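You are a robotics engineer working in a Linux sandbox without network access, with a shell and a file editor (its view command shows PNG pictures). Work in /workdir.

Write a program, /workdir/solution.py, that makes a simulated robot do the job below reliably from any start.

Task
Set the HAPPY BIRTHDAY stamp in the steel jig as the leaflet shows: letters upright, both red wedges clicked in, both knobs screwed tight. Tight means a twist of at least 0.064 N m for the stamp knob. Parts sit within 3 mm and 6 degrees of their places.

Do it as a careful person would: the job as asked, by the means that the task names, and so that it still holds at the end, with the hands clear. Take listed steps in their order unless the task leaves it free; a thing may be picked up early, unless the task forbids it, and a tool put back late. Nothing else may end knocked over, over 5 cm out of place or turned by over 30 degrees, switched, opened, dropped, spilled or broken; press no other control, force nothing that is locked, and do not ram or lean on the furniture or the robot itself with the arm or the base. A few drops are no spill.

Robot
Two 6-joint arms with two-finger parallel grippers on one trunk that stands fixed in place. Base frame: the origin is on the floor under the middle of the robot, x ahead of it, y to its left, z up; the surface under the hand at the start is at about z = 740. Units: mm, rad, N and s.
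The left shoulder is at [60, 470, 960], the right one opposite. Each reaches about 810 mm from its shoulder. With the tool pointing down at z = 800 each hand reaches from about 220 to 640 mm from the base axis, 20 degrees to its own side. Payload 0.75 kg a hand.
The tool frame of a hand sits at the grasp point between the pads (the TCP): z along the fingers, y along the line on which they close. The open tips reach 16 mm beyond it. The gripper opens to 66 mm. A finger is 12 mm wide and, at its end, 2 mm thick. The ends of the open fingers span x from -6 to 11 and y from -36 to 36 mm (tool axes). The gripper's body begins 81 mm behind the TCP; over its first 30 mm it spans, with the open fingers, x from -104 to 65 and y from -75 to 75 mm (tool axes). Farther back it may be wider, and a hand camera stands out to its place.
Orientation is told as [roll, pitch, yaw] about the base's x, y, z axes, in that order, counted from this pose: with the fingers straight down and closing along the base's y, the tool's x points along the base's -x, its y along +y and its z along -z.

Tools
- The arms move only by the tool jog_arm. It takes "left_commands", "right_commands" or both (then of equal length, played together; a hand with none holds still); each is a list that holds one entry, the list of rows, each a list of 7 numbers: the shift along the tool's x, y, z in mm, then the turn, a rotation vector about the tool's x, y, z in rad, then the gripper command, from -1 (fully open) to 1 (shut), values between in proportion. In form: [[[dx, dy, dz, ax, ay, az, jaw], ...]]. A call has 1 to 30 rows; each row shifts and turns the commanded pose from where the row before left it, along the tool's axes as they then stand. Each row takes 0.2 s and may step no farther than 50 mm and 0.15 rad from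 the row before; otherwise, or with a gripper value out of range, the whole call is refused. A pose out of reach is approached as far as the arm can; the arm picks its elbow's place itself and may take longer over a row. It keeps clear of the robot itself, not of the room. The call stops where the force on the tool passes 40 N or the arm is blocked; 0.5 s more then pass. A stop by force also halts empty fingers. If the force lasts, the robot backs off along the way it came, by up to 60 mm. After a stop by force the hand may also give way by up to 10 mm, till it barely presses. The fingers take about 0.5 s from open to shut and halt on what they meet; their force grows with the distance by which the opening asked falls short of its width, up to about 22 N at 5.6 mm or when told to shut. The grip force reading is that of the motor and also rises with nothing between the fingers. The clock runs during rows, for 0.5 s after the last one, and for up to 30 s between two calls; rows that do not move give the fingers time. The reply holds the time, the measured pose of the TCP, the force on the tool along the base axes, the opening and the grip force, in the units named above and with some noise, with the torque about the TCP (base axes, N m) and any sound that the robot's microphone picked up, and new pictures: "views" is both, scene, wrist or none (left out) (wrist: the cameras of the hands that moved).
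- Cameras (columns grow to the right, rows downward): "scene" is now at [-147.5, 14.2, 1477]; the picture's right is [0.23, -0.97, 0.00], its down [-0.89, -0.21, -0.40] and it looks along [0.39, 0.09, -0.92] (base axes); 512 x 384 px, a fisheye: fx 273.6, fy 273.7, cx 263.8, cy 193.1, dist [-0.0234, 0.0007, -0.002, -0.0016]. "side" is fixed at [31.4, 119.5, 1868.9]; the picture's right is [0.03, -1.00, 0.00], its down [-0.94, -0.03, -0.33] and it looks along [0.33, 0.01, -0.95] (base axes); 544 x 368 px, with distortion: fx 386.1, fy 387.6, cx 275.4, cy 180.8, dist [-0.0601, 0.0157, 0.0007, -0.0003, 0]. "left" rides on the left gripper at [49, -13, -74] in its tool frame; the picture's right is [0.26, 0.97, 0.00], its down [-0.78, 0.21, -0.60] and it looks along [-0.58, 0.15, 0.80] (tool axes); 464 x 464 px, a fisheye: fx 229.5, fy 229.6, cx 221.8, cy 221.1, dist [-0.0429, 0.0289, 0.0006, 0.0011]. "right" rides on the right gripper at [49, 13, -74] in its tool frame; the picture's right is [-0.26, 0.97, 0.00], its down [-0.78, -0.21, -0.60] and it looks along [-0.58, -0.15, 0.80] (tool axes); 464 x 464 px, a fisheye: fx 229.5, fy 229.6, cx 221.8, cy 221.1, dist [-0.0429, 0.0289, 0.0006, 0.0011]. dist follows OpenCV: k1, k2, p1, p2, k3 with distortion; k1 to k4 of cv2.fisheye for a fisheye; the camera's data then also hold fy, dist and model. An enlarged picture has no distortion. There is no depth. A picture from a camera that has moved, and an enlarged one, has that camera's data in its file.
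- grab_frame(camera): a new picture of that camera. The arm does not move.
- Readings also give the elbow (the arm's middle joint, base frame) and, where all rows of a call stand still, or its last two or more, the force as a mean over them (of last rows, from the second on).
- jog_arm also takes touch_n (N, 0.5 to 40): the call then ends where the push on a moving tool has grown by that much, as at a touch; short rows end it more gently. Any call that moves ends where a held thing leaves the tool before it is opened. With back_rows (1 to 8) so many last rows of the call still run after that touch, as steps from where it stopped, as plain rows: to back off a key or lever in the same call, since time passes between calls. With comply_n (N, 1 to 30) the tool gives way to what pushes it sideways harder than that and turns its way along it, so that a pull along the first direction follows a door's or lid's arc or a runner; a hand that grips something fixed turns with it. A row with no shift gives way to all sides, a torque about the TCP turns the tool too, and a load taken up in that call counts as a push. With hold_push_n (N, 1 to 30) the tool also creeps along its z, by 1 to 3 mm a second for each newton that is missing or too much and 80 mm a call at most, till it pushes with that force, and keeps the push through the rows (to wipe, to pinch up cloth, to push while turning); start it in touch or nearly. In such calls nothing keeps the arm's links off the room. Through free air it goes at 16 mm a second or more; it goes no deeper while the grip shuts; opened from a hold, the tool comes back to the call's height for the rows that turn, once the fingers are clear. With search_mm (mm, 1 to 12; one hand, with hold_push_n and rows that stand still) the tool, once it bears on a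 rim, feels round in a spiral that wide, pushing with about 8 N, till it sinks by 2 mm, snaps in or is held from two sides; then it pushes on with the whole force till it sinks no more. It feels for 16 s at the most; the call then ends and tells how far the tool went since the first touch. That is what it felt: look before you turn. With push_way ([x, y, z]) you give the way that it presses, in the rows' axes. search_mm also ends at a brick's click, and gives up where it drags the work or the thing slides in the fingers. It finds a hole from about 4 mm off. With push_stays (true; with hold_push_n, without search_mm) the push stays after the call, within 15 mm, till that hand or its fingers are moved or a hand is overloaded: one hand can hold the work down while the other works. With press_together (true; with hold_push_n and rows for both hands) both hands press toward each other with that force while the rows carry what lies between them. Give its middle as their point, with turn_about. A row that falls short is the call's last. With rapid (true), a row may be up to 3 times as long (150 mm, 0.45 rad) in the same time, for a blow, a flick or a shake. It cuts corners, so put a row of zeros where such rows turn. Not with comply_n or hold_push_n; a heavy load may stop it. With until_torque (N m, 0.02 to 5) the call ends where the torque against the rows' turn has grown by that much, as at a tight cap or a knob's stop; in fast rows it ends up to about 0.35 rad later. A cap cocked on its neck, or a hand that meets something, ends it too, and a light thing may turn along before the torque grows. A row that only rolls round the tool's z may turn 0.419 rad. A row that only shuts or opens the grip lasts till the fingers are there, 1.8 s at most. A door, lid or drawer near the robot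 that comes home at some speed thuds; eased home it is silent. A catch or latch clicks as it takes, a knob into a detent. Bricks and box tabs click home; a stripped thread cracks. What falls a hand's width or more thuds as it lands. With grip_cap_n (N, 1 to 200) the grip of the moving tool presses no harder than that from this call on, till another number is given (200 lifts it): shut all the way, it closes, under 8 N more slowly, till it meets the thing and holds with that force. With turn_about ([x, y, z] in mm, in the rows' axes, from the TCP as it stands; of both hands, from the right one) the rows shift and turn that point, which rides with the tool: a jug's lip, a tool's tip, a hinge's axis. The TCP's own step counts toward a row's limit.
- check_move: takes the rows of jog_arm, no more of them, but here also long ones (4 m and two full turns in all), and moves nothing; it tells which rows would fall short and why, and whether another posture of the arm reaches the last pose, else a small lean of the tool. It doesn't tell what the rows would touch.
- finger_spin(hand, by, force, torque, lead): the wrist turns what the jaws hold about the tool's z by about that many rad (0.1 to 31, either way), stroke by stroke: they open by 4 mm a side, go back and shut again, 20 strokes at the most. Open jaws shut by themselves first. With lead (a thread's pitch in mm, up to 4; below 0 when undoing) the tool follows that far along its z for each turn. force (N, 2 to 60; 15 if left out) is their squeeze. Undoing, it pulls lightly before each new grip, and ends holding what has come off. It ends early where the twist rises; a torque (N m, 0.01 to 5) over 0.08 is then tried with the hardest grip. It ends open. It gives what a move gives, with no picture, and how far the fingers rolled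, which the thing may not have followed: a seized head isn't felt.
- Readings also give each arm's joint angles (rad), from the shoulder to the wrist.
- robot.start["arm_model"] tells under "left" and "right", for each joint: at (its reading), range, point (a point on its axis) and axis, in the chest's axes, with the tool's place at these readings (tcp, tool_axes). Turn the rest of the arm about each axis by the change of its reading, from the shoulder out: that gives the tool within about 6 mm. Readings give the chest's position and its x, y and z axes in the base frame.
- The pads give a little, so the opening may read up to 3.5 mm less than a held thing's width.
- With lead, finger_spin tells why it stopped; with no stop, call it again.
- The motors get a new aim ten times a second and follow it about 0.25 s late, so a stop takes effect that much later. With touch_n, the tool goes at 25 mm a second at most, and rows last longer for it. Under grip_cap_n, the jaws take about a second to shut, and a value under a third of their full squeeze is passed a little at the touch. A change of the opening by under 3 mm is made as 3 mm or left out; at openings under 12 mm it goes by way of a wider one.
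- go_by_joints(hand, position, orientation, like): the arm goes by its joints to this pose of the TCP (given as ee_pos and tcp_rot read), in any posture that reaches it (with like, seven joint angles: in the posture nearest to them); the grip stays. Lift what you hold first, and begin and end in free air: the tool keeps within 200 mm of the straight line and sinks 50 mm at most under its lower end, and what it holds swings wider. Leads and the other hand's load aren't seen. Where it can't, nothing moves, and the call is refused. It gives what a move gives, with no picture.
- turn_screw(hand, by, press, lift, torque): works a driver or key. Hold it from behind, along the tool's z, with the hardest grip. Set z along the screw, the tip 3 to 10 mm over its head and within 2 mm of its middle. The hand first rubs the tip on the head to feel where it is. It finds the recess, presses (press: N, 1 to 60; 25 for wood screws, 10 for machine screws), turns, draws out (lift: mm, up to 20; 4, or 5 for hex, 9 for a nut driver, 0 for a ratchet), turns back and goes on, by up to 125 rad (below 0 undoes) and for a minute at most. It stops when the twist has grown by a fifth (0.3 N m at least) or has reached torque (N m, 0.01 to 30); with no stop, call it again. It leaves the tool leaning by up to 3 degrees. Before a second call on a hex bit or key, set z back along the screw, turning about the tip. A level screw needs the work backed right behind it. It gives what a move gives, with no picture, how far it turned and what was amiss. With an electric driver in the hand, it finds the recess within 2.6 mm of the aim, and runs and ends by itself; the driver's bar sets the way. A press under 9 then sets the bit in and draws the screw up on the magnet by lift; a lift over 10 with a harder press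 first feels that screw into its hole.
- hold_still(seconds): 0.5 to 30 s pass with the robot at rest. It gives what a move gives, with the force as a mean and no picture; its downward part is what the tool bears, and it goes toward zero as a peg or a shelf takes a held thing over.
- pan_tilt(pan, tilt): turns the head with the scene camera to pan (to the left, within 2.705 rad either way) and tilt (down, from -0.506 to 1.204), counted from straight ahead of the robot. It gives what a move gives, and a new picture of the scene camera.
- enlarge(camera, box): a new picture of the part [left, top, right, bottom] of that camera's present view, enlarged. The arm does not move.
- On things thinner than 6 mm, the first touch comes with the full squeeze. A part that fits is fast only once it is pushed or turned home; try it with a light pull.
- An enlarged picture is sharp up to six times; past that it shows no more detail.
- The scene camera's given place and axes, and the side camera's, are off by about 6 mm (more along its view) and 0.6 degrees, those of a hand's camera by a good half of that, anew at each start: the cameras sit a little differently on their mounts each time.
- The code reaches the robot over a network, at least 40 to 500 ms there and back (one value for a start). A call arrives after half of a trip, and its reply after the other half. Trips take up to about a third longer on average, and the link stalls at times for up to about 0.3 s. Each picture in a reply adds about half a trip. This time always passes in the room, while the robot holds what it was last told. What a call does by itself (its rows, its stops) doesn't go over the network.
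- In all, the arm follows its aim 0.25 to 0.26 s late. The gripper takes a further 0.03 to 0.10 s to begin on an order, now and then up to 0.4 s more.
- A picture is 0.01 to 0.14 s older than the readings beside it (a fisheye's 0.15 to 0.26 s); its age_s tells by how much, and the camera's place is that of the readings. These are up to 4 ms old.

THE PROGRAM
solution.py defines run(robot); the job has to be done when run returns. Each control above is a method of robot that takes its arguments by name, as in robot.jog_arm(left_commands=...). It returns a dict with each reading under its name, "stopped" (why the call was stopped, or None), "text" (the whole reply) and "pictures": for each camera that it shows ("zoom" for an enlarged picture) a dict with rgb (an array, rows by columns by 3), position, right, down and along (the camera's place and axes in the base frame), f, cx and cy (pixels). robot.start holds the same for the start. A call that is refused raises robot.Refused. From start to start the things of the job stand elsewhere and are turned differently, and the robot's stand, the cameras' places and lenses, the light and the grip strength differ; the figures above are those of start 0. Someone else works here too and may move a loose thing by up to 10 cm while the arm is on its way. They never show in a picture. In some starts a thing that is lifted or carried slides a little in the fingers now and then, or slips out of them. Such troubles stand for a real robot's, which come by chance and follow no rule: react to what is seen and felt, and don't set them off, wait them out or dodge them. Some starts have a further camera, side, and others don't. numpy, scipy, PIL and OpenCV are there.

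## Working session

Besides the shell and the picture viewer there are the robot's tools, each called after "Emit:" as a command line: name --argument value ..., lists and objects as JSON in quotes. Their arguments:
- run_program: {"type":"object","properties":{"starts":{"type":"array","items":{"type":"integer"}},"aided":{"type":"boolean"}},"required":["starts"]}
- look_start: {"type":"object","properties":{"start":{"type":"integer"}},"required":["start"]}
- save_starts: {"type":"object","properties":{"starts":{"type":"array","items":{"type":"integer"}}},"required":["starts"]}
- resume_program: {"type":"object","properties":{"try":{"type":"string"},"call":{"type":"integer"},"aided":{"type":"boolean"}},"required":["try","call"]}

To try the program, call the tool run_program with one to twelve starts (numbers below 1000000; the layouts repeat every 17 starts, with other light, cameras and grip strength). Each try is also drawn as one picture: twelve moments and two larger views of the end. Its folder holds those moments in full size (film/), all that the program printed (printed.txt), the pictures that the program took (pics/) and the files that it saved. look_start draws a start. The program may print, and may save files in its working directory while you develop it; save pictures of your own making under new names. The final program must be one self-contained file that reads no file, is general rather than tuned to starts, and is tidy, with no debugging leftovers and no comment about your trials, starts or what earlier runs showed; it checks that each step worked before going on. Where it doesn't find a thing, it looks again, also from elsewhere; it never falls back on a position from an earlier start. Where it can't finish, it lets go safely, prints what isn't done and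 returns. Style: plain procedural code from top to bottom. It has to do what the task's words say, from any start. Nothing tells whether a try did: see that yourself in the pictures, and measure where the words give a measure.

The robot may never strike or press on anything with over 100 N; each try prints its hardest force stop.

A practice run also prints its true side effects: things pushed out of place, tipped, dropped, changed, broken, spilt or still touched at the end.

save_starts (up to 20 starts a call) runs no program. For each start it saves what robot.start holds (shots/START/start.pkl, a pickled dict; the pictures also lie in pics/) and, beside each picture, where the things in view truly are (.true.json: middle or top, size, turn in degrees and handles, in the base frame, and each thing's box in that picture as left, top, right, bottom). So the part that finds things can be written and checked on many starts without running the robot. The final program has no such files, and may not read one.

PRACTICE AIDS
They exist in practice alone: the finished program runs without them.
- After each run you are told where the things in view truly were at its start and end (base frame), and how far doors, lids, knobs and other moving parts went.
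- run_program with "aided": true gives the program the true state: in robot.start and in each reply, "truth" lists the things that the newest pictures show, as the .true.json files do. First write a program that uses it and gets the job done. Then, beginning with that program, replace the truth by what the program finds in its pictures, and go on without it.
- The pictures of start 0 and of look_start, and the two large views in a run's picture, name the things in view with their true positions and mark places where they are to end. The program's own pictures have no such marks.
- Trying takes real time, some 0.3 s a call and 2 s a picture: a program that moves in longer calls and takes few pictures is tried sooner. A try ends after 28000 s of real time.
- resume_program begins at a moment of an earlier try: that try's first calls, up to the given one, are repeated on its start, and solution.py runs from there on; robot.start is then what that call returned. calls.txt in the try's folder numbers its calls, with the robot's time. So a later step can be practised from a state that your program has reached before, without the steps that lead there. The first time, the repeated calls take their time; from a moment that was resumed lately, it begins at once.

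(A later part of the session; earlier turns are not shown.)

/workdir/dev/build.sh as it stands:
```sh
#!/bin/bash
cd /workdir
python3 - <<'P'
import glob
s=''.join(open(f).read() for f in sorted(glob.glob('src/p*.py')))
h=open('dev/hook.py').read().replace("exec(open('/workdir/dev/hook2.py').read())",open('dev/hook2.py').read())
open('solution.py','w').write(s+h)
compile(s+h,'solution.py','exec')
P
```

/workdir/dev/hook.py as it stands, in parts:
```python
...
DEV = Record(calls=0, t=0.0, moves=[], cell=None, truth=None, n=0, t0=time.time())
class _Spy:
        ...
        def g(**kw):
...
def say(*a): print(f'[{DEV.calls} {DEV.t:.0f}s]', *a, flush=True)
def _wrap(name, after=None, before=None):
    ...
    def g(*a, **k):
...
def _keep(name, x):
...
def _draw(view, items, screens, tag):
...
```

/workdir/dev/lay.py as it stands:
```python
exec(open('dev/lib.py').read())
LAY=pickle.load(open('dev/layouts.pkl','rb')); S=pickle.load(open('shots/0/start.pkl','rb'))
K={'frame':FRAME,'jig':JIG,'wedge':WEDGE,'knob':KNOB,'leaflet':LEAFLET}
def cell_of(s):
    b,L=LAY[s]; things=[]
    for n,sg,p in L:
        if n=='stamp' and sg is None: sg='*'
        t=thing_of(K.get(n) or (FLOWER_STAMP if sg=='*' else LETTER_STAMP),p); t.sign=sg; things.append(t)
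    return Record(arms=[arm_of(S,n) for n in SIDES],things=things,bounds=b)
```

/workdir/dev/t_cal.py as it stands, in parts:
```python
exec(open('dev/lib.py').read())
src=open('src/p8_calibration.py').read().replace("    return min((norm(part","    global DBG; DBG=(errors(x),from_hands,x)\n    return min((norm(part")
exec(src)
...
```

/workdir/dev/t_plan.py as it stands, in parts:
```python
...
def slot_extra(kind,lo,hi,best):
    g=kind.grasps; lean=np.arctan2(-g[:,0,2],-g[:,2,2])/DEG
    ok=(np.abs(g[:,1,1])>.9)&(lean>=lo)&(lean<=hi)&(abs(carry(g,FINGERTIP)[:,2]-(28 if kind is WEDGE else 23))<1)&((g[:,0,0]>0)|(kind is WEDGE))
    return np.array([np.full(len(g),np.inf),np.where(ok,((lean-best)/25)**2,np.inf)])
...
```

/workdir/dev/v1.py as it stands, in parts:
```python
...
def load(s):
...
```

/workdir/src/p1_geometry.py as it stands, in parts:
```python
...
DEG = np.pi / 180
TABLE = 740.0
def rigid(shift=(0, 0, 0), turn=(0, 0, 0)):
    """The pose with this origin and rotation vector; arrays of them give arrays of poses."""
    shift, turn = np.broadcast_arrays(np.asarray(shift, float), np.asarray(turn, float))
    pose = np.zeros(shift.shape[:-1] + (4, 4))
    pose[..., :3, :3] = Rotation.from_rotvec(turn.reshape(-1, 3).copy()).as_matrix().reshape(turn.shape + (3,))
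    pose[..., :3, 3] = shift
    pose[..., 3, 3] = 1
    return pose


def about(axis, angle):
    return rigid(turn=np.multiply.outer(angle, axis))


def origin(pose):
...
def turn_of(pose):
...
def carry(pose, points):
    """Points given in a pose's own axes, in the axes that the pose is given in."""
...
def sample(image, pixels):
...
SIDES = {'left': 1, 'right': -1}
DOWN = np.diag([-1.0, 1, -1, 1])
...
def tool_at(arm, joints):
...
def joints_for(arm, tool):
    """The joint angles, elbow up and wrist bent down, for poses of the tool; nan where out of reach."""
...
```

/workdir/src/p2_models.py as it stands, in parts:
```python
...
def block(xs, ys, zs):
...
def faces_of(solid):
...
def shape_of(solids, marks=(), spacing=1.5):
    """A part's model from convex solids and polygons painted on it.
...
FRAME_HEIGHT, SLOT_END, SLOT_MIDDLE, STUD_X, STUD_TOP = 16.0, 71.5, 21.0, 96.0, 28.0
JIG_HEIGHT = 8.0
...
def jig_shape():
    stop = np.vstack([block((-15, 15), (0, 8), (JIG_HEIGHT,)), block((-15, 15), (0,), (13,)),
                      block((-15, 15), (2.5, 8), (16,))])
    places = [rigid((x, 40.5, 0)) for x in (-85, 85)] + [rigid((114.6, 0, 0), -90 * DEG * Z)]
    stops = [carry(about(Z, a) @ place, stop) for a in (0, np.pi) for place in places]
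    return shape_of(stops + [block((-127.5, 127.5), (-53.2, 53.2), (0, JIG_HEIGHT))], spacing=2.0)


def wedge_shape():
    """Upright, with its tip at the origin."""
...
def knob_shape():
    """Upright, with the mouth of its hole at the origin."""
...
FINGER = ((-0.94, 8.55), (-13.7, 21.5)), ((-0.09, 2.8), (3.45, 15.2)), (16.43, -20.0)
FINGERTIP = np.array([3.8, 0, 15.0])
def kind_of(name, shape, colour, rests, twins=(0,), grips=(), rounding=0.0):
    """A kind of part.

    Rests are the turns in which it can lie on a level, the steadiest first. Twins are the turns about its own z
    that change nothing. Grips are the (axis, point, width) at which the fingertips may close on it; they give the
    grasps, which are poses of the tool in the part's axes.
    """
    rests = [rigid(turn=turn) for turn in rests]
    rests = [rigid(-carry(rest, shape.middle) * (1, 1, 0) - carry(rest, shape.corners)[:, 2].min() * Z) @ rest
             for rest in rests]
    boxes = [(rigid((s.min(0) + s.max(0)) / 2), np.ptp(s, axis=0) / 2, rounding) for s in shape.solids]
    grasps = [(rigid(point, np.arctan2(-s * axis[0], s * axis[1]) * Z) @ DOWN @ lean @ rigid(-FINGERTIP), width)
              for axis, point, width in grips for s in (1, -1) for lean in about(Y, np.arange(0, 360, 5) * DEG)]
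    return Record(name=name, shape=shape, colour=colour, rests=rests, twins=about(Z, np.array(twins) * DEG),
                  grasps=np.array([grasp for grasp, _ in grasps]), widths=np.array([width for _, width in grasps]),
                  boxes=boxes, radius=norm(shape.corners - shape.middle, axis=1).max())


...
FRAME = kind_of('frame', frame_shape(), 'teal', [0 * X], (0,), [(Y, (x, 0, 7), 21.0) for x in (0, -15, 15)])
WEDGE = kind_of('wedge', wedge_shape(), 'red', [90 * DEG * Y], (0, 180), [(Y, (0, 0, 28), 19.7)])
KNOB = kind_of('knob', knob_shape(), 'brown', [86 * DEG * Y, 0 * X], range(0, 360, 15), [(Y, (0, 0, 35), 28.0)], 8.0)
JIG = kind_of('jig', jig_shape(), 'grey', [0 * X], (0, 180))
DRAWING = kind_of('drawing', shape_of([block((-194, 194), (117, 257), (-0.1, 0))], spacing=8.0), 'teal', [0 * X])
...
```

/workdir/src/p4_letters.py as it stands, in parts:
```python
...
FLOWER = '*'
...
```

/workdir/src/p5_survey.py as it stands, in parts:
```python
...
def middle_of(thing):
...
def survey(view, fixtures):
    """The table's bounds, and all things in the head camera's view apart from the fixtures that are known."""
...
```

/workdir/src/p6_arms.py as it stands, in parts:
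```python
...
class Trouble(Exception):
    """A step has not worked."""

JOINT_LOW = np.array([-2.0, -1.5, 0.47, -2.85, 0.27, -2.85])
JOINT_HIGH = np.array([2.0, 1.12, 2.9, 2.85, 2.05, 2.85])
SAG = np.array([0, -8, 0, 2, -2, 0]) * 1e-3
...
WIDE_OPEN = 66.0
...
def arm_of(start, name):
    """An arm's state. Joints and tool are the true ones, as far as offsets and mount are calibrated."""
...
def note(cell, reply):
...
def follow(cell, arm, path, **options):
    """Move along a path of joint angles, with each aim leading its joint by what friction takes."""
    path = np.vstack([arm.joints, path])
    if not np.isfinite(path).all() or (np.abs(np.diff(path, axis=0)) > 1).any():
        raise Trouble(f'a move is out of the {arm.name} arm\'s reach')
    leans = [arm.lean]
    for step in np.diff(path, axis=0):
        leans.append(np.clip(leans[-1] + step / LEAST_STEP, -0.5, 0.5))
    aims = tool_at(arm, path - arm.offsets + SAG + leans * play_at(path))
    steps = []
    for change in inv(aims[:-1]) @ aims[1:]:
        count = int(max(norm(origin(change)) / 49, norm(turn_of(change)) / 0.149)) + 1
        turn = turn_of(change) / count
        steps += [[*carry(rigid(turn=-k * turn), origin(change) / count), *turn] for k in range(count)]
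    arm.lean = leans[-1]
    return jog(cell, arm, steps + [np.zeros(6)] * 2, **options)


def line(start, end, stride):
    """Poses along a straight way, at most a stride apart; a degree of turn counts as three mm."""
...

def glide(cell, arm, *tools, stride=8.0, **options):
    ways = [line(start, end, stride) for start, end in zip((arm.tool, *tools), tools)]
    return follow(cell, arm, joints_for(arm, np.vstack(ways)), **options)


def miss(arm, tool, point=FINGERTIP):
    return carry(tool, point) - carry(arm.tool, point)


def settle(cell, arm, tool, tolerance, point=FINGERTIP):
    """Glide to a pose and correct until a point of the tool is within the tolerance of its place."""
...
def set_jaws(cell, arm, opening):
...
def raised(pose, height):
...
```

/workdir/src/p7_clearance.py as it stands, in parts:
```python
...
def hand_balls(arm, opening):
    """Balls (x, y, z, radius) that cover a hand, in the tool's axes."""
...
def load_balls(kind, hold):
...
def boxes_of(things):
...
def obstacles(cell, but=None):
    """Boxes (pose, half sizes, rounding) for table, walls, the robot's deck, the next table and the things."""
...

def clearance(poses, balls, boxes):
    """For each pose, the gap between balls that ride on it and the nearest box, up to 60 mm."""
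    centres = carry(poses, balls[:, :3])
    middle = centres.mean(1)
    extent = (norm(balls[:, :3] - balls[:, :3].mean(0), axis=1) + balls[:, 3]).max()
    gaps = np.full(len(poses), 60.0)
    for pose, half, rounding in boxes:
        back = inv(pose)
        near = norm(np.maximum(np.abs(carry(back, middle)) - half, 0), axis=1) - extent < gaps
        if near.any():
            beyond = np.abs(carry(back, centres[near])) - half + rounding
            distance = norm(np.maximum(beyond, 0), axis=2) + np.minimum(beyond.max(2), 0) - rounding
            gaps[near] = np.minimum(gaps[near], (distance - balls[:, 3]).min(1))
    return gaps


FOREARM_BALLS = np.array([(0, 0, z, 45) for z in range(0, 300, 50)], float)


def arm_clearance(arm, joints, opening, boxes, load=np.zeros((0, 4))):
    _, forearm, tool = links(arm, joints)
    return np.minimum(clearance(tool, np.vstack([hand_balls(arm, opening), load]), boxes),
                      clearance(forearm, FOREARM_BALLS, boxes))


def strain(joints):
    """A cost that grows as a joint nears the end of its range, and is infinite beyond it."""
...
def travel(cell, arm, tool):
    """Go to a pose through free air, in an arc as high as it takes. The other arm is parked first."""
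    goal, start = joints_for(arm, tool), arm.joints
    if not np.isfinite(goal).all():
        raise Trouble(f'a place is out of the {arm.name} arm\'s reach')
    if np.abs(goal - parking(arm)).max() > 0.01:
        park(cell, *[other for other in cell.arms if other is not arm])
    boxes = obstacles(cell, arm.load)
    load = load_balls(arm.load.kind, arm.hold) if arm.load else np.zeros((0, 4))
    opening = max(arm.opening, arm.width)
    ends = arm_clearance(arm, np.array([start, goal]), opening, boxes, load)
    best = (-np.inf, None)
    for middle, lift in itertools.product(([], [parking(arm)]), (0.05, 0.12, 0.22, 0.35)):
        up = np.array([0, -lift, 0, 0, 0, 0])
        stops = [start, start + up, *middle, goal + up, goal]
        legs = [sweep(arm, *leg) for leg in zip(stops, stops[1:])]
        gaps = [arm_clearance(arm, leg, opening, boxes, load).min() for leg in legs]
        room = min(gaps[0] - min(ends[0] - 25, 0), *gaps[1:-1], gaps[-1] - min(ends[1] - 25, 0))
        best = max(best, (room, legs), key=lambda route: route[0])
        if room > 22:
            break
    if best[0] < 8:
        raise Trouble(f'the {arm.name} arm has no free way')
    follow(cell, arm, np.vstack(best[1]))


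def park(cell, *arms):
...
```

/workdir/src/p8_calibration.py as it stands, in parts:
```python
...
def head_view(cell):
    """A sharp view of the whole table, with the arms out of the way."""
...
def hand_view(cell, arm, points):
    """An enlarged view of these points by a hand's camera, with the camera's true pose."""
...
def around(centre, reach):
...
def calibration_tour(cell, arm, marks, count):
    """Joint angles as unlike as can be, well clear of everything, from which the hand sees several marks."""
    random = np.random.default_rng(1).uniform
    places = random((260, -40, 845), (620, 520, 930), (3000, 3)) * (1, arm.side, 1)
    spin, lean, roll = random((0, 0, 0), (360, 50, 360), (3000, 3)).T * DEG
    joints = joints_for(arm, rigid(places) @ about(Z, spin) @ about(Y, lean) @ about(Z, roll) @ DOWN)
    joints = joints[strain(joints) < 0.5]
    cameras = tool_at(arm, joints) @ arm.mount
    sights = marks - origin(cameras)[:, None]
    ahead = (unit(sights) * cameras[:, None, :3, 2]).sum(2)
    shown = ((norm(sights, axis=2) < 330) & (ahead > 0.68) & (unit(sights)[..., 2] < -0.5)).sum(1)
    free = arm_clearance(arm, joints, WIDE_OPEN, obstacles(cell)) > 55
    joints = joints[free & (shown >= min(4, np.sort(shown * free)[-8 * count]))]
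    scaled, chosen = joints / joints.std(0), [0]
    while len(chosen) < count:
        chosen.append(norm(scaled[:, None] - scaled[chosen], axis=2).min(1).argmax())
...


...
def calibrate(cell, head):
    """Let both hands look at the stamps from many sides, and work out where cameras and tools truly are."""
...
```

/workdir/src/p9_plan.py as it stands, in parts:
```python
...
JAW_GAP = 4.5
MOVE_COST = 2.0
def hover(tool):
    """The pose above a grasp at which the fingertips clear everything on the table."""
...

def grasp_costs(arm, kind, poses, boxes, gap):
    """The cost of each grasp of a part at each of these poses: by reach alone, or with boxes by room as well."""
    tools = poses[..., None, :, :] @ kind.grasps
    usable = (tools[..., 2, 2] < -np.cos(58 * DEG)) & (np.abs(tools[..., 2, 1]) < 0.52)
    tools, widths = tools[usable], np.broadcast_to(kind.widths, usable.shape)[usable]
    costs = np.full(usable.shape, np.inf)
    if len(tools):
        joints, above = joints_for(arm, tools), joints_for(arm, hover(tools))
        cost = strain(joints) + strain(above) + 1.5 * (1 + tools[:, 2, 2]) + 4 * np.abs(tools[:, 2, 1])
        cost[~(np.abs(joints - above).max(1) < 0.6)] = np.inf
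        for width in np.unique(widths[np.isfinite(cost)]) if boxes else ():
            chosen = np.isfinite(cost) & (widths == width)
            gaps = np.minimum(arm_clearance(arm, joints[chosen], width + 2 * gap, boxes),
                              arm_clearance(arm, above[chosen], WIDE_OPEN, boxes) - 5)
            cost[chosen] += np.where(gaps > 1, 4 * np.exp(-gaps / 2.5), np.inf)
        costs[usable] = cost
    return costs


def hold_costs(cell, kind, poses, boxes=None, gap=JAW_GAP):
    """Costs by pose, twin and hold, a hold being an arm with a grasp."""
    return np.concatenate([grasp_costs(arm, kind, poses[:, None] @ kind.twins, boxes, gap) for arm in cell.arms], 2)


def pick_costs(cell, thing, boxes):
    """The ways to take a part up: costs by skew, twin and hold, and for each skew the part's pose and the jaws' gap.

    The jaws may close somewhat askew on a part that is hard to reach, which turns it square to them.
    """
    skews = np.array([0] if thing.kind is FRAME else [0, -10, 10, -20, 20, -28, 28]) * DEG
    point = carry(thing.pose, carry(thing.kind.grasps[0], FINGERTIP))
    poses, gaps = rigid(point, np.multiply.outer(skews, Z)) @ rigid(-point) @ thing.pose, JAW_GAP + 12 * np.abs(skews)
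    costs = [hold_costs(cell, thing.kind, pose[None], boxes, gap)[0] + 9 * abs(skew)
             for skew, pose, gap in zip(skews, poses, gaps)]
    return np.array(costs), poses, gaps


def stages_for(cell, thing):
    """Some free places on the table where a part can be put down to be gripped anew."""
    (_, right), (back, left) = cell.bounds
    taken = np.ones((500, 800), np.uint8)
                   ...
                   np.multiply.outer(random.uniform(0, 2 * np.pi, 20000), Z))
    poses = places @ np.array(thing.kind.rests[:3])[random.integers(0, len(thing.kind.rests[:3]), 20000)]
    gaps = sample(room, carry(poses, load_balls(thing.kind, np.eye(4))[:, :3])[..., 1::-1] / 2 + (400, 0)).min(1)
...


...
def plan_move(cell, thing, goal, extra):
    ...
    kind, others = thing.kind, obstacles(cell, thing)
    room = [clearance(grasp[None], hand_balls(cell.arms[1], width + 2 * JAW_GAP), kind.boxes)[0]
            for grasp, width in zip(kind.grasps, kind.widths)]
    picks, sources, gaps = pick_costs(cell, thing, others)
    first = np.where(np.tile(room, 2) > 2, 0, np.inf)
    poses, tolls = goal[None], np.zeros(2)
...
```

```bash
cd /workdir && python3 - <<'E'
s=open('src/p2_models.py').read()
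s=s.replace("""    grasps = [(rigid(point, np.arctan2(-s * axis[0], s * axis[1]) * Z) @ DOWN @ lean @ rigid(-FINGERTIP), width)
              for axis, point, width in grips for s in (1, -1) for lean in about(Y, np.arange(0, 360, 5) * DEG)]
""","""    leans = about(Z, np.array([0, np.pi]))[:, None] @ about(Y, np.arange(0, 360, 5) * DEG) @ rigid(-FINGERTIP)
    grasps = [(rigid(point, np.cross(Y, axis) * np.pi / 2) @ lean, width)
              for axis, point, width in grips for lean in leans.reshape(-1, 4, 4)]
""")
s=s.replace("""WEDGE = kind_of('wedge', wedge_shape(), 'red', [90 * DEG * Y], (0, 180), [(Y, (0, 0, 28), 19.7)])
KNOB = kind_of('knob', knob_shape(), 'brown', [86 * DEG * Y, 0 * X], range(0, 360, 15), [(Y, (0, 0, 35), 28.0)], 8.0)
""","""WEDGE = kind_of('wedge', wedge_shape(), 'red', [90 * DEG * Y, 180 * DEG * X], (0, 180),
                [(Y, (0, 0, 28), 19.7), (Y, (0, 0, 8), 19.7), (Z, (0, 0, 19), 38.0)])
KNOB = kind_of('knob', knob_shape(), 'brown', [86 * DEG * Y, 0 * X, 180 * DEG * X], range(0, 360, 15),
               [(Y, (0, 0, 35), 28.0), (Z, (0, 0, 23), 46.0)], 8.0)
""")
s=s.replace("""    return shape_of(stops + [block((-127.5, 127.5), (-53.2, 53.2), (0, JIG_HEIGHT))], spacing=2.0)""","""    tabs = [block((127.5 * s, 148 * s), (-12, 12), (0, 4)) for s in (-1, 1)]
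    return shape_of(stops + tabs + [block((-127.5, 127.5), (-53.2, 53.2), (0, JIG_HEIGHT))], spacing=2.0)""")
open('src/p2_models.py','w').write(s)
s=open('src/p6_arms.py').read().replace("-2.85, 0.27, -2.85]","-2.9, 0.2, -2.9]").replace("[2.0, 1.12, 2.9, 2.85, 2.05, 2.85]","[2.0, 1.2, 2.9, 2.9, 2.05, 2.9]"); open('src/p6_arms.py','w').write(s)
s=open('src/p9_plan.py').read()
s=s.replace("width + 2 * JAW_GAP), kind.boxes)[0]","width + 4), kind.boxes)[0]").replace("np.tile(room, 2) > 2,","np.tile(room, 2) > 1,")
s=s.replace("""    poses = places @ np.array(thing.kind.rests[:3])[random.integers(0, len(thing.kind.rests[:3]), 20000)]""","""    rests = np.array(thing.kind.rests[:-1] or thing.kind.rests)
    poses = places @ rests[random.integers(0, len(rests), 20000)]""")
s=s.replace("""    costs = [hold_costs(cell, thing.kind, pose[None], boxes, gap)[0] + 9 * abs(skew)
             for skew, pose, gap in zip(skews, poses, gaps)]
""","""    costs = [hold_costs(cell, thing.kind, pose[None], boxes, gap)[0] + 9 * abs(skew)
             for skew, pose, gap in zip(skews, poses, gaps)]
""")
open('src/p9_plan.py','w').write(s)
s=open('dev/t_plan.py').read().replace("(np.abs(g[:,1,1])>.9)","(np.abs(g[:,1,1])>.9)")
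open('dev/t_plan.py','w').write(s)
E
python3 dev/t_block.py | cut -c1-150;  (python3 dev/t_plan.py 17 19 24 25 26 > /tmp/o1 2>&1 &  python3 dev/t_plan.py 28 29 30 32 > /tmp/o2 2>&1; wait); cat /tmp/o1 /tmp/o2
```

```text
19 wedge None [ 602. -170.] axis 114 | start 1.6(R15 s0) | fixed only 1.6(R15 s0) | nothing 1.6(R15 s0) [('wedge', [3.0, -103.0]), ('H', [-51.0, 71.0]
24 stamp D [641. -23.] axis 129 | start 1.5(R50 s0) | fixed only 1.5(R50 s0) | nothing 1.5(R50 s0) [('H', [-65.0, 39.0]), ('A', [9.0, -63.0])]
25 wedge None [ 224. -439.] axis 115 | start 1.3(R15 s0) | fixed only 1.3(R15 s0) | nothing 1.3(R15 s0) []
26 stamp * [653.  30.] axis -111 | start 2.9(L50 s0) | fixed only 2.0(L55 s0) | nothing 1.9(L55 s0) [('wedge', [-17.0, -59.0]), ('knob', [-83.0, -67.0
26 wedge None [636. -29.] axis -171 | start inf | fixed only 5.4(R45 s2) | nothing 5.4(R45 s2) [('wedge', [-0.0, -108.0]), ('knob', [-66.0, -8.0]), ('
26 knob None [570. -37.] axis 92 | start 1.5(R30 s0) | fixed only 1.5(R30 s0) | nothing 1.3(R35 s0) [('wedge', [66.0, 8.0]), ('*', [83.0, 67.0]), ('B'
28 stamp D [623. -10.] axis -142 | start 3.7(R45 s2) | fixed only 1.4(R45 s0) | nothing 1.4(R45 s0) [('*', [-19.0, -42.0]), ('Y', [-54.0, 7.0])]
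29 wedge None [ 688. -289.] axis -31 | start 2.6(R30 s0) | fixed only 2.6(R30 s0) | nothing 2.6(R30 s0) []
32 wedge None [ 504. -177.] axis 32 | start 0.9(R0 s0) | fixed only 0.9(R0 s0) | nothing 0.8(R0 s0) [('H', [-31.0, -77.0])]
30 wedge None [574. -28.] axis 97 | start 3.0(R35 s0) | fixed only 3.0(R35 s0) | nothing 3.0(R35 s0) [('*', [-22.0, 66.0])]
Still running in the background as job /tmp/bash_jobs.1000/0aa42a876fb1 (pid 3170).
```

```bash
cat /tmp/o1 /tmp/o2; ps aux | grep t_plan | head -3; free -m
```

```text
17 113s f:R10 Y:L40R15(7) w:R40 w:R45~10(8) k:R31 k:L35R31(7)
19 154s f:R0 w:R0R45(10) w:R15R45(11) k:L31 k:R40R36(7)
24 63s f:R10 D:R45R15(8) A:R40R15(7) w:R45 w:R45 k:L31 k:L20R36(7)
25 138s f:R20 B:L45R15(8) w:R0R45(10) w:R15R45(10) k:L31 k:R34
26 58s f:R10 *:L50~10R15(11) B:L45R15(7) D:L50R15(7) w:R40 w:FAIL[655. -26.] k:L1L31 k:FAIL[571. -60.]
28 150s f:R10R0(9) *:R40R15(8) D:R45R15(8) Y:R30R15(8) w:R45 w:R0R45(9) k:L41 k:L36R5
29 157s f:R0 *:L45~20R15(11) w:R0R45(9) w:R25R45(12) k:L31 k:L31
30 135s f:R0 w:R45 w:R30R45(13) k:L41 k:L9R31
32 135s f:R5 *:L50~10R15(9) w:R45 w:R0R45(9) k:L14R31 k:R11~10R36(11)
agent     3206  0.0  0.0   4320  2648 ?        S    18:06   0:00 grep t_plan
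               total        used        free      shared  buff/cache   available
Mem:            3984         340        3576          13         296        3643
Swap:              0           0           0
```

```bash
cd /workdir && python3 - <<'E'
s=open('src/p9_plan.py').read()
a=s.index("def grasp_costs")
s=s[:a]+'''def grasp_costs(arm, kind, poses, boxes, gap):
    """The cost of each grasp of a part at each of these poses: by reach alone, or with boxes by room as well."""
    slopes = np.einsum('...i,gij->...gj', poses[..., 2, :3], kind.grasps[:, :3, :3])
    usable = np.nonzero((slopes[..., 2] < -np.cos(58 * DEG)) & (np.abs(slopes[..., 1]) < 0.52))
    tools, widths = poses[usable[:-1]] @ kind.grasps[usable[-1]], kind.widths[usable[-1]]
    joints = joints_for(arm, tools)
    cost = 2 * strain(joints) + 1.5 * (1 + tools[:, 2, 2]) + 4 * np.abs(tools[:, 2, 1])
    for width in np.unique(widths[np.isfinite(cost)]) if boxes else ():
        chosen = np.flatnonzero(np.isfinite(cost) & (widths == width))
        above = joints_for(arm, hover(tools[chosen]))
        fine = np.isfinite(strain(above)) & (np.abs(above - joints[chosen]).max(1) < 0.6)
        gaps = np.zeros(len(chosen))
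        gaps[fine] = np.minimum(arm_clearance(arm, joints[chosen[fine]], width + 2 * gap, boxes, 15),
                                arm_clearance(arm, above[fine], WIDE_OPEN, boxes, 20) - 5)
        cost[chosen] += np.where(gaps > 1, 4 * np.exp(-gaps / 2.5), np.inf)
    costs = np.full(slopes.shape[:-1], np.inf, np.float32)
    costs[usable] = cost
    return costs


def hold_costs(cell, kind, poses, boxes=None, gap=JAW_GAP):
    """Costs by pose, twin and hold. A hold is an arm with a grasp in which the fingers touch with their tips alone."""
    snug = np.zeros(len(kind.grasps))
    for width in np.unique(kind.widths):
        room = clearance(kind.grasps[kind.widths == width], hand_balls(cell.arms[1], width + 4), kind.boxes, 5)
        snug[kind.widths == width] = np.where(room > 1, 0, np.inf)
    return np.concatenate([grasp_costs(arm, kind, poses[:, None] @ kind.twins, boxes, gap) + snug.astype(np.float32)
                           for arm in cell.arms], 2)


def pick_costs(cell, thing, boxes):
    """The ways to take a part up: costs by skew, twin and hold, and for each skew the part's pose and the jaws' gap.

    The jaws may close somewhat askew on a part that is hard to reach, which turns it square to them.
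    """
    ways = []
    for skew in np.array([0] if thing.kind is FRAME else [0, -10, 10, -20, 20, -28, 28]) * DEG:
        if not ways or ways[0][0].min() > 2:
            pose, gap = rigid(middle_of(thing), skew * Z) @ rigid(-middle_of(thing)) @ thing.pose, JAW_GAP + 12 * abs(skew)
            ways.append((hold_costs(cell, thing.kind, pose[None], boxes, gap)[0] + 9 * abs(skew), pose, gap))
    return [np.array(column) for column in zip(*ways)]


def stages_for(cell, thing):
    """Some free places on the table where a part can be put down to be gripped anew, and a cost for each."""
    (_, right), (back, left) = cell.bounds
    taken = np.ones((500, 800), np.uint8)
    taken[110:int(back / 2), int(right / 2) + 400:int(left / 2) + 400] = 0
    for pose, half, _ in boxes_of([other for other in cell.things if other is not thing]):
        corners = carry(pose, block(*zip(-half, half)))[:, 1::-1] / 2 + (400, 0)
        cv2.fillConvexPoly(taken, cv2.convexHull(np.rint(corners).astype(np.int32)), 1)
    room = 2 * ndimage.distance_transform_edt(1 - taken).astype(np.float32)
    random, count = np.random.default_rng(thing.troubles), 12000
    places = rigid(random.uniform((240, -560, TABLE), (600, 420, TABLE), (count, 3)),
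                   np.multiply.outer(random.uniform(0, 2 * np.pi, count), Z))
    rests = random.integers(0, max(len(thing.kind.rests) - 1, 1), count)
    poses = places @ np.array(thing.kind.rests)[rests]
    gaps = sample(room, carry(poses, load_balls(thing.kind, np.eye(4))[:, :3])[..., 1::-1] / 2 + (400, 0)).min(1)
    costs = (np.where(gaps > 8, 2 * np.exp(-gaps / 20), np.inf) + 0.5 * (rests > 0)
             + norm(origin(places)[:, :2] - (320, -60), axis=1) / 500)
    order = np.argsort(costs + random.uniform(0, 6, count))[:2400 // max(len(thing.kind.twins), 8)]
    order = order[np.isfinite(costs[order])]
    return poses[order], costs[order]


def cheapest_chain(costs, tolls, ends):
    """The cost of the cheapest way from the first state to one of the last few, and its (hold, next state) moves.

    Costs are by state and by hold; a move needs one hold at both of its ends.
    """
    reached = np.where(np.arange(len(costs)) == 0, 0, np.inf)
    layers, best = [], (np.inf, [])
    while len(layers) < 4 and reached.min() + MOVE_COST < best[0]:
        picks = reached[:, None] + costs
        places = picks.min(0) + costs
        layers.append((picks.argmin(0), places.argmin(1)))
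        reached = places.min(1) + tolls + MOVE_COST
        state = len(costs) - ends + reached[-ends:].argmin()
        if reached[state] < best[0]:
            best = (reached[state], [])
            for sources, holds in layers[::-1]:
                best[1].insert(0, (holds[state], state))
                state = sources[holds[state]]
        reached[0] = reached[-ends:] = np.inf
    return best


def plan_move(cell, thing, goal=None, extra=0.0):
    """The first move of the best way to get a part to its goal, or else to any free place; None if there is none.

    Extra is a further cost at the goal for each arm and grasp. In the move, `approach` is the tool's pose in the
    part's axes before the jaws close, `grasp` the same after, and `target` the pose to put the part in.
    """
    kind, others = thing.kind, obstacles(cell, thing)
    picks, sources, gaps = pick_costs(cell, thing, others)
    poses, tolls, total, chain = np.zeros((0, 4, 4)), np.zeros(1), np.inf, []
    costs = np.zeros((0, *picks.shape[1:]), np.float32)
    if goal is not None:
        poses, tolls = goal[None], np.zeros(2)
        costs = hold_costs(cell, kind, poses, others) + np.float32(np.ravel(extra))
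        total, chain = cheapest_chain(np.vstack([picks.min((0, 1)), costs.min(1)]), tolls, 1)
    if total > 2 * MOVE_COST + 2.5 and np.isfinite(picks).any():
        stages, fees = stages_for(cell, thing)
        ends, checked = len(poses) or len(stages), {len(stages)}
        poses, tolls = np.vstack([stages, poses]), np.insert(tolls, 1, fees)
        costs = np.vstack([hold_costs(cell, kind, stages), costs])
        least = np.vstack([picks.min((0, 1)), costs.min(1)])
        while ends:
            total, chain = cheapest_chain(least, tolls, ends)
            doubtful = [state - 1 for _, state in chain if state - 1 not in checked]
            if not doubtful:
                break
            costs[doubtful] = hold_costs(cell, kind, poses[doubtful], others)
            least[1:][doubtful] = costs[doubtful].min(1)
            least[1:][doubtful if len(checked) < 12 else np.setdiff1d(range(len(poses)), [*checked, *doubtful])] += 0.1
            checked.update(doubtful)
    if not chain:
        return None
    hold, state = chain[0]
    side, number = divmod(hold, len(kind.grasps))
    skew, twin = divmod(picks[..., hold].argmin(), len(kind.twins))
    return Record(arm=cell.arms[side], grasp=kind.grasps[number], width=kind.widths[number], gap=gaps[skew],
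                  approach=inv(thing.pose) @ sources[skew] @ kind.twins[twin] @ kind.grasps[number],
                  target=poses[state - 1] @ kind.twins[costs[state - 1, :, hold].argmin()],
                  last=len(chain) == 1, cost=total)
'''
s=s.replace("""            least[1:][doubtful if len(checked) < 12 else np.setdiff1d(range(len(poses)), [*checked, *doubtful])] += 0.1
""","""            least[1:][np.setdiff1d(range(len(poses)), [*checked, *doubtful])] += 0.1
""")
open('src/p9_plan.py','w').write(s)
s=open('src/p7_clearance.py').read()
s=s.replace("def clearance(poses, balls, boxes):","def clearance(poses, balls, boxes, enough):").replace("the nearest box, up to 60 mm.","the nearest box, up to what is enough.")
a=s.index("    centres = carry(poses, balls"); b=s.index("FOREARM_BALLS =")
s=s[:a]+'''    gaps = np.full(len(poses), float(enough))
    centres = carry(poses, balls[:, :3]).reshape(-1, 3)
    radii, owners = np.tile(balls[:, 3], len(poses)), np.repeat(np.arange(len(poses)), len(balls))
    low, high = centres.T - radii - enough, centres.T + radii + enough
    for pose, half, rounding in boxes if len(poses) else ():
        middle, extent = origin(pose)[:, None], np.abs(pose[:3, :3]) @ half[:, None]
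        near = np.flatnonzero(((low < middle + extent) & (high > middle - extent)).all(0))
        beyond = np.abs((centres[near] - origin(pose)) @ pose[:3, :3]) - half + rounding
        distance = norm(np.maximum(beyond, 0), axis=1) + np.minimum(beyond.max(1), 0) - rounding
        np.minimum.at(gaps, owners[near], distance - radii[near])
    return gaps


'''+s[b:]
s=s.replace("def arm_clearance(arm, joints, opening, boxes, load=","def arm_clearance(arm, joints, opening, boxes, enough, load=").replace("load]), boxes),","load]), boxes, enough),").replace("FOREARM_BALLS, boxes))","FOREARM_BALLS, boxes, enough))")
s=s.replace("opening, boxes, load)","opening, boxes, 25, load)").replace("min(ends[0] - 25, 0)","(ends[0] - 25)").replace("min(ends[1] - 25, 0)","(ends[1] - 25)")
open('src/p7_clearance.py','w').write(s)
s=open('src/p8_calibration.py').read().replace("obstacles(cell)) > 55","obstacles(cell), 60) > 55"); open('src/p8_calibration.py','w').write(s)
s=open('src/p1_geometry.py').read()
a=s.index("    shift, turn = np.broadcast_arrays"); b=s.index("def about")
s=s[:a]+'''    shift, turn = np.broadcast_arrays(np.asarray(shift, float), np.asarray(turn, float))
    pose = np.zeros(shift.shape[:-1] + (4, 4))
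    if turn.size:
        pose[..., :3, :3] = Rotation.from_rotvec(turn.reshape(-1, 3).copy()).as_matrix().reshape(turn.shape + (3,))
    pose[..., :3, 3] = shift
    pose[..., 3, 3] = 1
    return pose


'''+s[b:]
open('src/p1_geometry.py','w').write(s)
E
timeout 400 python3 -m cProfile -s cumtime dev/t_plan.py 19 | head -28 | cut -c1-150
```

```text
19 17s f:R0 w:R10R45(10) w:R15R45(11) k:L31 k:R35R46
         3993072 function calls (3975355 primitive calls) in 17.334 seconds

   Ordered by: cumulative time

   ncalls  tottime  percall  cumtime  percall filename:lineno(function)
    538/1    0.004    0.000   17.334   17.334 {built-in method builtins.exec}
        1    0.004    0.004   17.334   17.334 t_plan.py:1(<module>)
       39    0.023    0.001   16.717    0.429 p9_plan.py:101(plan_move)
      155    0.034    0.000   15.797    0.102 p9_plan.py:34(hold_costs)
      310    0.378    0.001   14.856    0.048 p9_plan.py:14(grasp_costs)
     1984    5.413    0.003   12.068    0.006 p7_clearance.py:36(clearance)
      838    0.007    0.000   11.694    0.014 p7_clearance.py:54(arm_clearance)
   254642    5.953    0.000    5.953    0.000 {method 'reduce' of 'numpy.ufunc' objects}
    81132    0.033    0.000    5.298    0.000 {method 'all' of 'numpy.ndarray' objects}
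    81132    0.019    0.000    5.265    0.000 _methods.py:66(_all)
       39    0.001    0.000    3.164    0.081 p9_plan.py:44(pick_costs)
      731    0.563    0.001    1.257    0.002 p1_geometry.py:125(joints_for)
      310    0.000    0.000    1.221    0.004 einsumfunc.py:1057(einsum)
      310    1.221    0.004    1.221    0.004 {built-in method numpy._core._multiarray_umath.c_einsum}
       72    0.002    0.000    0.990    0.014 __init__.py:1(<module>)
       17    0.187    0.011    0.733    0.043 p9_plan.py:57(stages_for)
    10248    0.524    0.000    0.669    0.000 p1_geometry.py:26(rigid)
        1    0.000    0.000    0.607    0.607 <string>:1(<module>)
     3172    0.003    0.000    0.573    0.000 p1_geometry.py:37(about)
    90547    0.238    0.000    0.500    0.000 _linalg.py:2623(norm)
     3312    0.415    0.000    0.423    0.000 p1_geometry.py:53(carry)
    648/7    0.002    0.000    0.365    0.052 <frozen importlib._bootstrap>:1349(_find_and_load)
```

```bash
cd /workdir && python3 - <<'E'
s=open('src/p7_clearance.py').read()
s=s.replace("    low, high = centres.T - radii - enough, centres.T + radii + enough","    low, high = (np.ascontiguousarray(centres.T + s * (radii + enough)) for s in (-1, 1))")
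open('src/p7_clearance.py','w').write(s)
s=open('src/p6_arms.py').read()
s=s.replace('''    """Move along a path of joint angles, with each aim leading its joint by what friction takes."""
    path = np.vstack([arm.joints, path])
''','''    """Move along a path of joint angles from its first on, with each aim leading its joint by what friction takes."""
''')
s=s.replace("    arm.lean = leans[-1]\n","    arm.lean, arm.goal = leans[-1], tool_at(arm, path[-1])\n")
a=s.index("def glide"); b=s.index("def miss")
s=s[:a]+'''def glide(cell, arm, *tools, stride=8.0, touching=False, **options):
    """Move in straight lines: from where the tool is or, while it is touching something, from its last goal."""
    start = arm.goal if touching else arm.tool
    ways = [line(*ends, stride) for ends in zip((start, *tools), tools)]
    return follow(cell, arm, joints_for(arm, np.vstack([start[None], *ways])), **options)


'''+s[b:]
open('src/p6_arms.py','w').write(s)
s=open('src/p7_clearance.py').read().replace("follow(cell, arm, np.vstack(best[1]))","follow(cell, arm, np.vstack([start, *best[1]]))"); open('src/p7_clearance.py','w').write(s)
E
cat > src/pa_skills.py <<'E'


# ---------------------------------------------------------------- measuring with a hand's camera

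def finger_faces(side):
    (tip_xs, root_xs), (tip_ys, root_ys), (tip_z, root_z) = FINGER
    root = block(root_xs, side * np.array(root_ys), (root_z,))
    return [faces_of(np.vstack([root, end])) for end in (block(tip_xs, side * np.array(tip_ys), (tip_z,)),
                                                         block((-22, 33), (2 * side, 26 * side), (-62,)))]


FINGER_FACES = {side: finger_faces(side) for side in (-1, 1)}
ON_TABLE = (3, 3, 1, 0.4, 0.4, 5)
IN_HAND = (2, 1, 2, 2, 5, 2)


def measure(cell, arm, view, thing, spread, axes=None):
    """Fit a thing's pose in a hand's view and keep it if the edges bear it out."""
    screens = [(faces, arm.tool @ rigid(side * arm.width / 2 * Y), 0.7)
               for side, solids in FINGER_FACES.items() for faces in solids]
    screens += [(faces, other.pose, 0.3) for other in cell.things for faces in other.kind.shape.faces
                if other is not thing and norm(middle_of(other) - middle_of(thing)) < thing.kind.radius + other.kind.radius + 40]
    pose, share, _ = fit([view], thing.kind.shape, thing.pose, spread, axes, screens)
    if share > 0.4:
        thing.pose = pose
        if thing is arm.load:
            arm.hold = inv(arm.tool) @ pose
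    return share > 0.4


def view_on(cell, arm, thing):
    return hand_view(cell, arm, around(middle_of(thing), min(thing.kind.radius + 18, 90)))


def check_load(cell, arm, view=None):
    """Measure how the hand holds its load."""
    if arm.width < 10:
        raise Trouble(f'the {arm.load.kind.name} has slipped out of the fingers')
    view = view or view_on(cell, arm, arm.load)
    spread = np.multiply(IN_HAND, (1, 1, 1, 0.4, 0.4, 0.4) if arm.load.kind is FRAME else 1)
    if not any(measure(cell, arm, view, arm.load, width * spread, arm.tool) for width in (1, 3)):
        raise Trouble(f'the {arm.load.kind.name} is not seen between the fingers')


# ---------------------------------------------------------------- picking up and putting down

def take(cell, thing, move):
    """Look at a part from above it, grip it and lift it."""
    arm = move.arm
    arm.opening = WIDE_OPEN
    travel(cell, arm, hover(thing.pose @ move.approach))
    spread = np.multiply(ON_TABLE, (1, 1, 1, 1, 1, 0.3) if thing.kind is FRAME else 1)
    if not measure(cell, arm, view_on(cell, arm, thing), thing, spread):
        raise Trouble(f'the {thing.kind.name} is not where it was')
    tool = thing.pose @ move.approach
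    set_jaws(cell, arm, min(move.width + 2 * move.gap, WIDE_OPEN))
    glide(cell, arm, hover(tool), raised(tool, 18))
    settle(cell, arm, raised(tool, 9), 1.5)
    settle(cell, arm, tool, 0.9)
    set_jaws(cell, arm, 0.0)
    if not -4.5 < arm.width - move.width < move.gap:
        raise Trouble(f'the fingers have not got the {thing.kind.name}')
    arm.load, arm.hold = thing, inv(move.grasp) 
    glide(cell, arm, hover(tool))
    check_load(cell, arm)


def let_go(cell, arm, gap=JAW_GAP):
    """Open the jaws and lift the hand clear."""
    arm.load = None
    set_jaws(cell, arm, min(arm.width + 2 + 2 * gap, WIDE_OPEN))
    glide(cell, arm, hover(arm.goal), touching=True)


def put_down(cell, arm, target):
    travel(cell, arm, hover(target @ inv(arm.hold)))
    check_load(cell, arm)
    tool = target @ inv(arm.hold)
    glide(cell, arm, hover(tool), raised(tool, 6))
    settle(cell, arm, raised(tool, 2.5), 1.5)
    glide(cell, arm, raised(tool, -0.7))
    thing = arm.load
    let_go(cell, arm)
    thing.pose = target


def bring(cell, thing, goal, extra=0.0):
    """Get a part into the hand that can put it in its goal, by way of the table if need be.

    Returns that arm and the twin of the goal that it can reach.
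    """
    for _ in range(5):
        move = plan_move(cell, thing, goal, extra)
        if move is None:
            break
        take(cell, thing, move)
        if move.last:
            return move.arm, move.target
        put_down(cell, move.arm, move.target)
    raise Trouble(f'there is no way to bring the {thing.kind.name}')
E
cat > src/pb_steps.py <<'E'


# ---------------------------------------------------------------- the leaflet's steps

ROWS = {SLOT_MIDDLE: FLOWER + 'HAPPY' + FLOWER, -SLOT_MIDDLE: 'BIRTHDAY'}


def loose(cell, name, sign=None):
    return [thing for thing in cell.things if thing.kind.name == name and thing.sign == sign and not thing.set]


def lower_into(cell, arm, tool, rim, way):
    """Lower the load from just above a rim to its place, feeling to and fro along a way where it meets the rim."""
    glide(cell, arm, raised(tool, rim - 5), stride=2.5)
    for reach in (1.5, 2.5, 3.5, 0):
        if miss(arm, tool)[2] > 2.5 - rim:
            glide(cell, arm, raised(tool, -1), stride=4, touching=True)
            return miss(arm, tool)[2] > -2
        if reach:
            glide(cell, arm, *[rigid(share * reach * way) @ raised(tool, rim - 5) for share in (1, -1, 0)],
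                  stride=0.8, touching=True)
    return False


def set_frame(cell):
    jig, frame = loose(cell, 'jig')[0], loose(cell, 'frame')[0]
    arm, goal = bring(cell, frame, raised(jig.pose, JIG_HEIGHT))
    travel(cell, arm, raised(goal @ inv(arm.hold), 45))
    check_load(cell, arm)
    tool = goal @ inv(arm.hold)
    glide(cell, arm, raised(tool, 45), raised(tool, 16))
    settle(cell, arm, raised(tool, 12), 0.8)
    if not lower_into(cell, arm, tool, 8, X):
        raise Trouble('the frame does not go into the jig')
    let_go(cell, arm)
    set_jaws(cell, arm, WIDE_OPEN)
    view = view_on(cell, arm, frame)
    frame.pose = goal
    measure(cell, arm, view, frame, (2, 2, 2, 1, 1, 1))
    frame.set = True
    return frame


def slot_costs(kind, height, least, best, most):
    """Further costs for the grasps that put a part into a slot.

    The right hand does it, closing across the slot and leaning in from the arrows' end.
    """
    lean = np.arctan2(-kind.grasps[:, 0, 2], -kind.grasps[:, 2, 2]) / DEG
    fine = ((np.abs(kind.grasps[:, 1, 1]) > 0.9) & (np.abs(carry(kind.grasps, FINGERTIP)[:, 2] - height) < 1)
            & (lean > least) & (lean < most) & ((kind.grasps[:, 0, 0] > 0) | (kind is WEDGE)))
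    return [np.full(len(lean), np.inf), np.where(fine, ((lean - best) / 25) ** 2, np.inf)]


def line_up(cell, arm, frame, place, height, tolerance):
    """Hold the load over its place in the frame, by pictures that show both. Returns the tool's pose for the place."""
    for _ in range(4):
        view = hand_view(cell, arm, around(carry(arm.load.pose, 8 * Z), 48))
        check_load(cell, arm, view)
        if not measure(cell, arm, view, frame, (1.5, 1.5, 1.5, 0.3, 0.3, 0.4)):
            raise Trouble('the frame is not seen in the jig')
        tool, foot = frame.pose @ place @ inv(arm.hold), origin(arm.hold)
        there = norm(miss(arm, raised(tool, height), foot) / tolerance) < 1
        if there or settle(cell, arm, raised(tool, height), tolerance, foot):
            return tool
    raise Trouble(f'the {arm.load.kind.name} cannot be held steady over its place')


def set_stamp(cell, frame, y, number):
    """Put a row's next stamp in at the slot's free end, and slide it up to the others."""
    row = ROWS[y]
    lengths = [24 if sign == FLOWER else 16 for sign in row]
    entry = rigid((SLOT_END - 7.5 - lengths[number] / 2, y, 0))
    stamp = loose(cell, 'stamp', row[number])[0]
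    arm, goal = bring(cell, stamp, frame.pose @ entry, slot_costs(stamp.kind, 23, 14, 24, 46))
    entry = inv(frame.pose) @ goal
    travel(cell, arm, raised(goal @ inv(arm.hold), 48))
    line_up(cell, arm, frame, entry, FRAME_HEIGHT + 7, 1.5)
    tool = line_up(cell, arm, frame, entry, FRAME_HEIGHT + 2.5, (0.3, 1.5, 1.2))
    if not lower_into(cell, arm, tool, FRAME_HEIGHT, frame.pose[:3, 1]):
        raise Trouble('the stamp does not go into its slot')
    push = (lengths + [-6])[number + 1] + 7.5 + (2 if number == len(row) - 2 else 0) + (8 if number == len(row) - 1 else 0)
    glide(cell, arm, rigid(-push * frame.pose[:3, 0]) @ tool, stride=4, touching=True)
    let_go(cell, arm, 3.5)
    stamp.set = True
    frame.rows[y].append(stamp)
    end = SLOT_END - 7.5 - push
    for other, length in list(zip(frame.rows[y], lengths))[::-1]:
        other.pose = frame.pose @ rigid((end - length / 2, y, 0))
        end -= length
    set_jaws(cell, arm, WIDE_OPEN)
    measure(cell, arm, view_on(cell, arm, stamp), stamp, (2, 1, 1.5, 1, 1, 2), frame.pose)
E
cat > src/pz_main.py <<'E'


# ---------------------------------------------------------------- the job

def run(robot):
    arms = [arm_of(robot.start, name) for name in SIDES]
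    cell = Record(robot=robot, arms=arms, things=[], head_error=np.eye(4), bounds=((200, -640), (900, 700)))
    note(cell, robot.pan_tilt(pan=0.0, tilt=0.87))
    head = head_view(cell)
    cell.bounds, cell.things = survey(head, [])
    calibrate(cell, head)
    cell.bounds, cell.things = survey(head_view(cell), [])
    frame = set_frame(cell)
    frame.rows = {y: [] for y in ROWS}
    for y, row in ROWS.items():
        for number in range(len(row)):
            set_stamp(cell, frame, y, number)
    park(cell, *arms)
E
cat > dev/hook2.py <<'E'
_fit = fit
def fit(views, shape, pose, spread, axes=None, screens=()):
    r = _fit(views, shape, pose, spread, axes, screens)
    DEV.fit = (views, shape, pose, spread, axes, screens, r)
    return r
def _measured(ok, b, cell, arm, view, thing, spread, axes=None):
    _, shape, pose, _, _, screens, (p, share, left) = DEV.fit
    A = np.eye(3) if axes is None else axes[:3, :3]
    tag = thing.kind.name + (thing.sign or '').replace('*', 'f') + ('H' if thing is arm.load else '')
    say('  fit', arm.name[0], tag, 'share %.2f' % share, (carry(p, shape.middle) - carry(pose, shape.middle)) @ A, turn_of(p @ inv(pose)) @ A / DEG, 'z %.1f w %.1f' % (p[2, 3] - TABLE, arm.width))
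    _draw(view, [(shape, p)], screens, tag)
    _keep(f'f{DEV.calls:04d}_{DEV.n:03d}.pkl', (cv2.imencode('.png', view.rgb)[1], {k: v for k, v in vars(view).items() if k != 'rgb'}, thing.kind.name, thing.sign, pose, spread, axes, screens, p, share))
_wrap('measure', _measured)
def _planned(m, b, cell, thing, *a):
    say('PLAN', thing.kind.name, thing.sign, origin(thing.pose)[:2].round(), m and (m.arm.name, 'tilt %.0f' % (np.arccos(-(thing.pose @ m.approach)[2, 2]) / DEG), m.width, round(float(m.gap), 1), bool(m.last), origin(m.target)[:2].round(), round(float(m.cost), 1)))
_wrap('plan_move', _planned)
_wrap('settle', lambda r, b, cell, arm, tool, tol, point=FINGERTIP: say('    settle', r, DEV.calls - b, miss(arm, tool, point), turn_of(tool @ inv(arm.tool)) / DEG) if DEV.calls - b > 2 or not r else None, lambda *a: DEV.calls)
_wrap('lower_into', lambda r, b, cell, arm, tool, *a: say('  LOWER', r, DEV.calls - b[0], 'before', b[1], 'after', miss(arm, tool, origin(arm.hold))), lambda cell, arm, tool, *a: (DEV.calls, miss(arm, tool, origin(arm.hold))))
E
dev/build.sh
```

```text
(no output)
```

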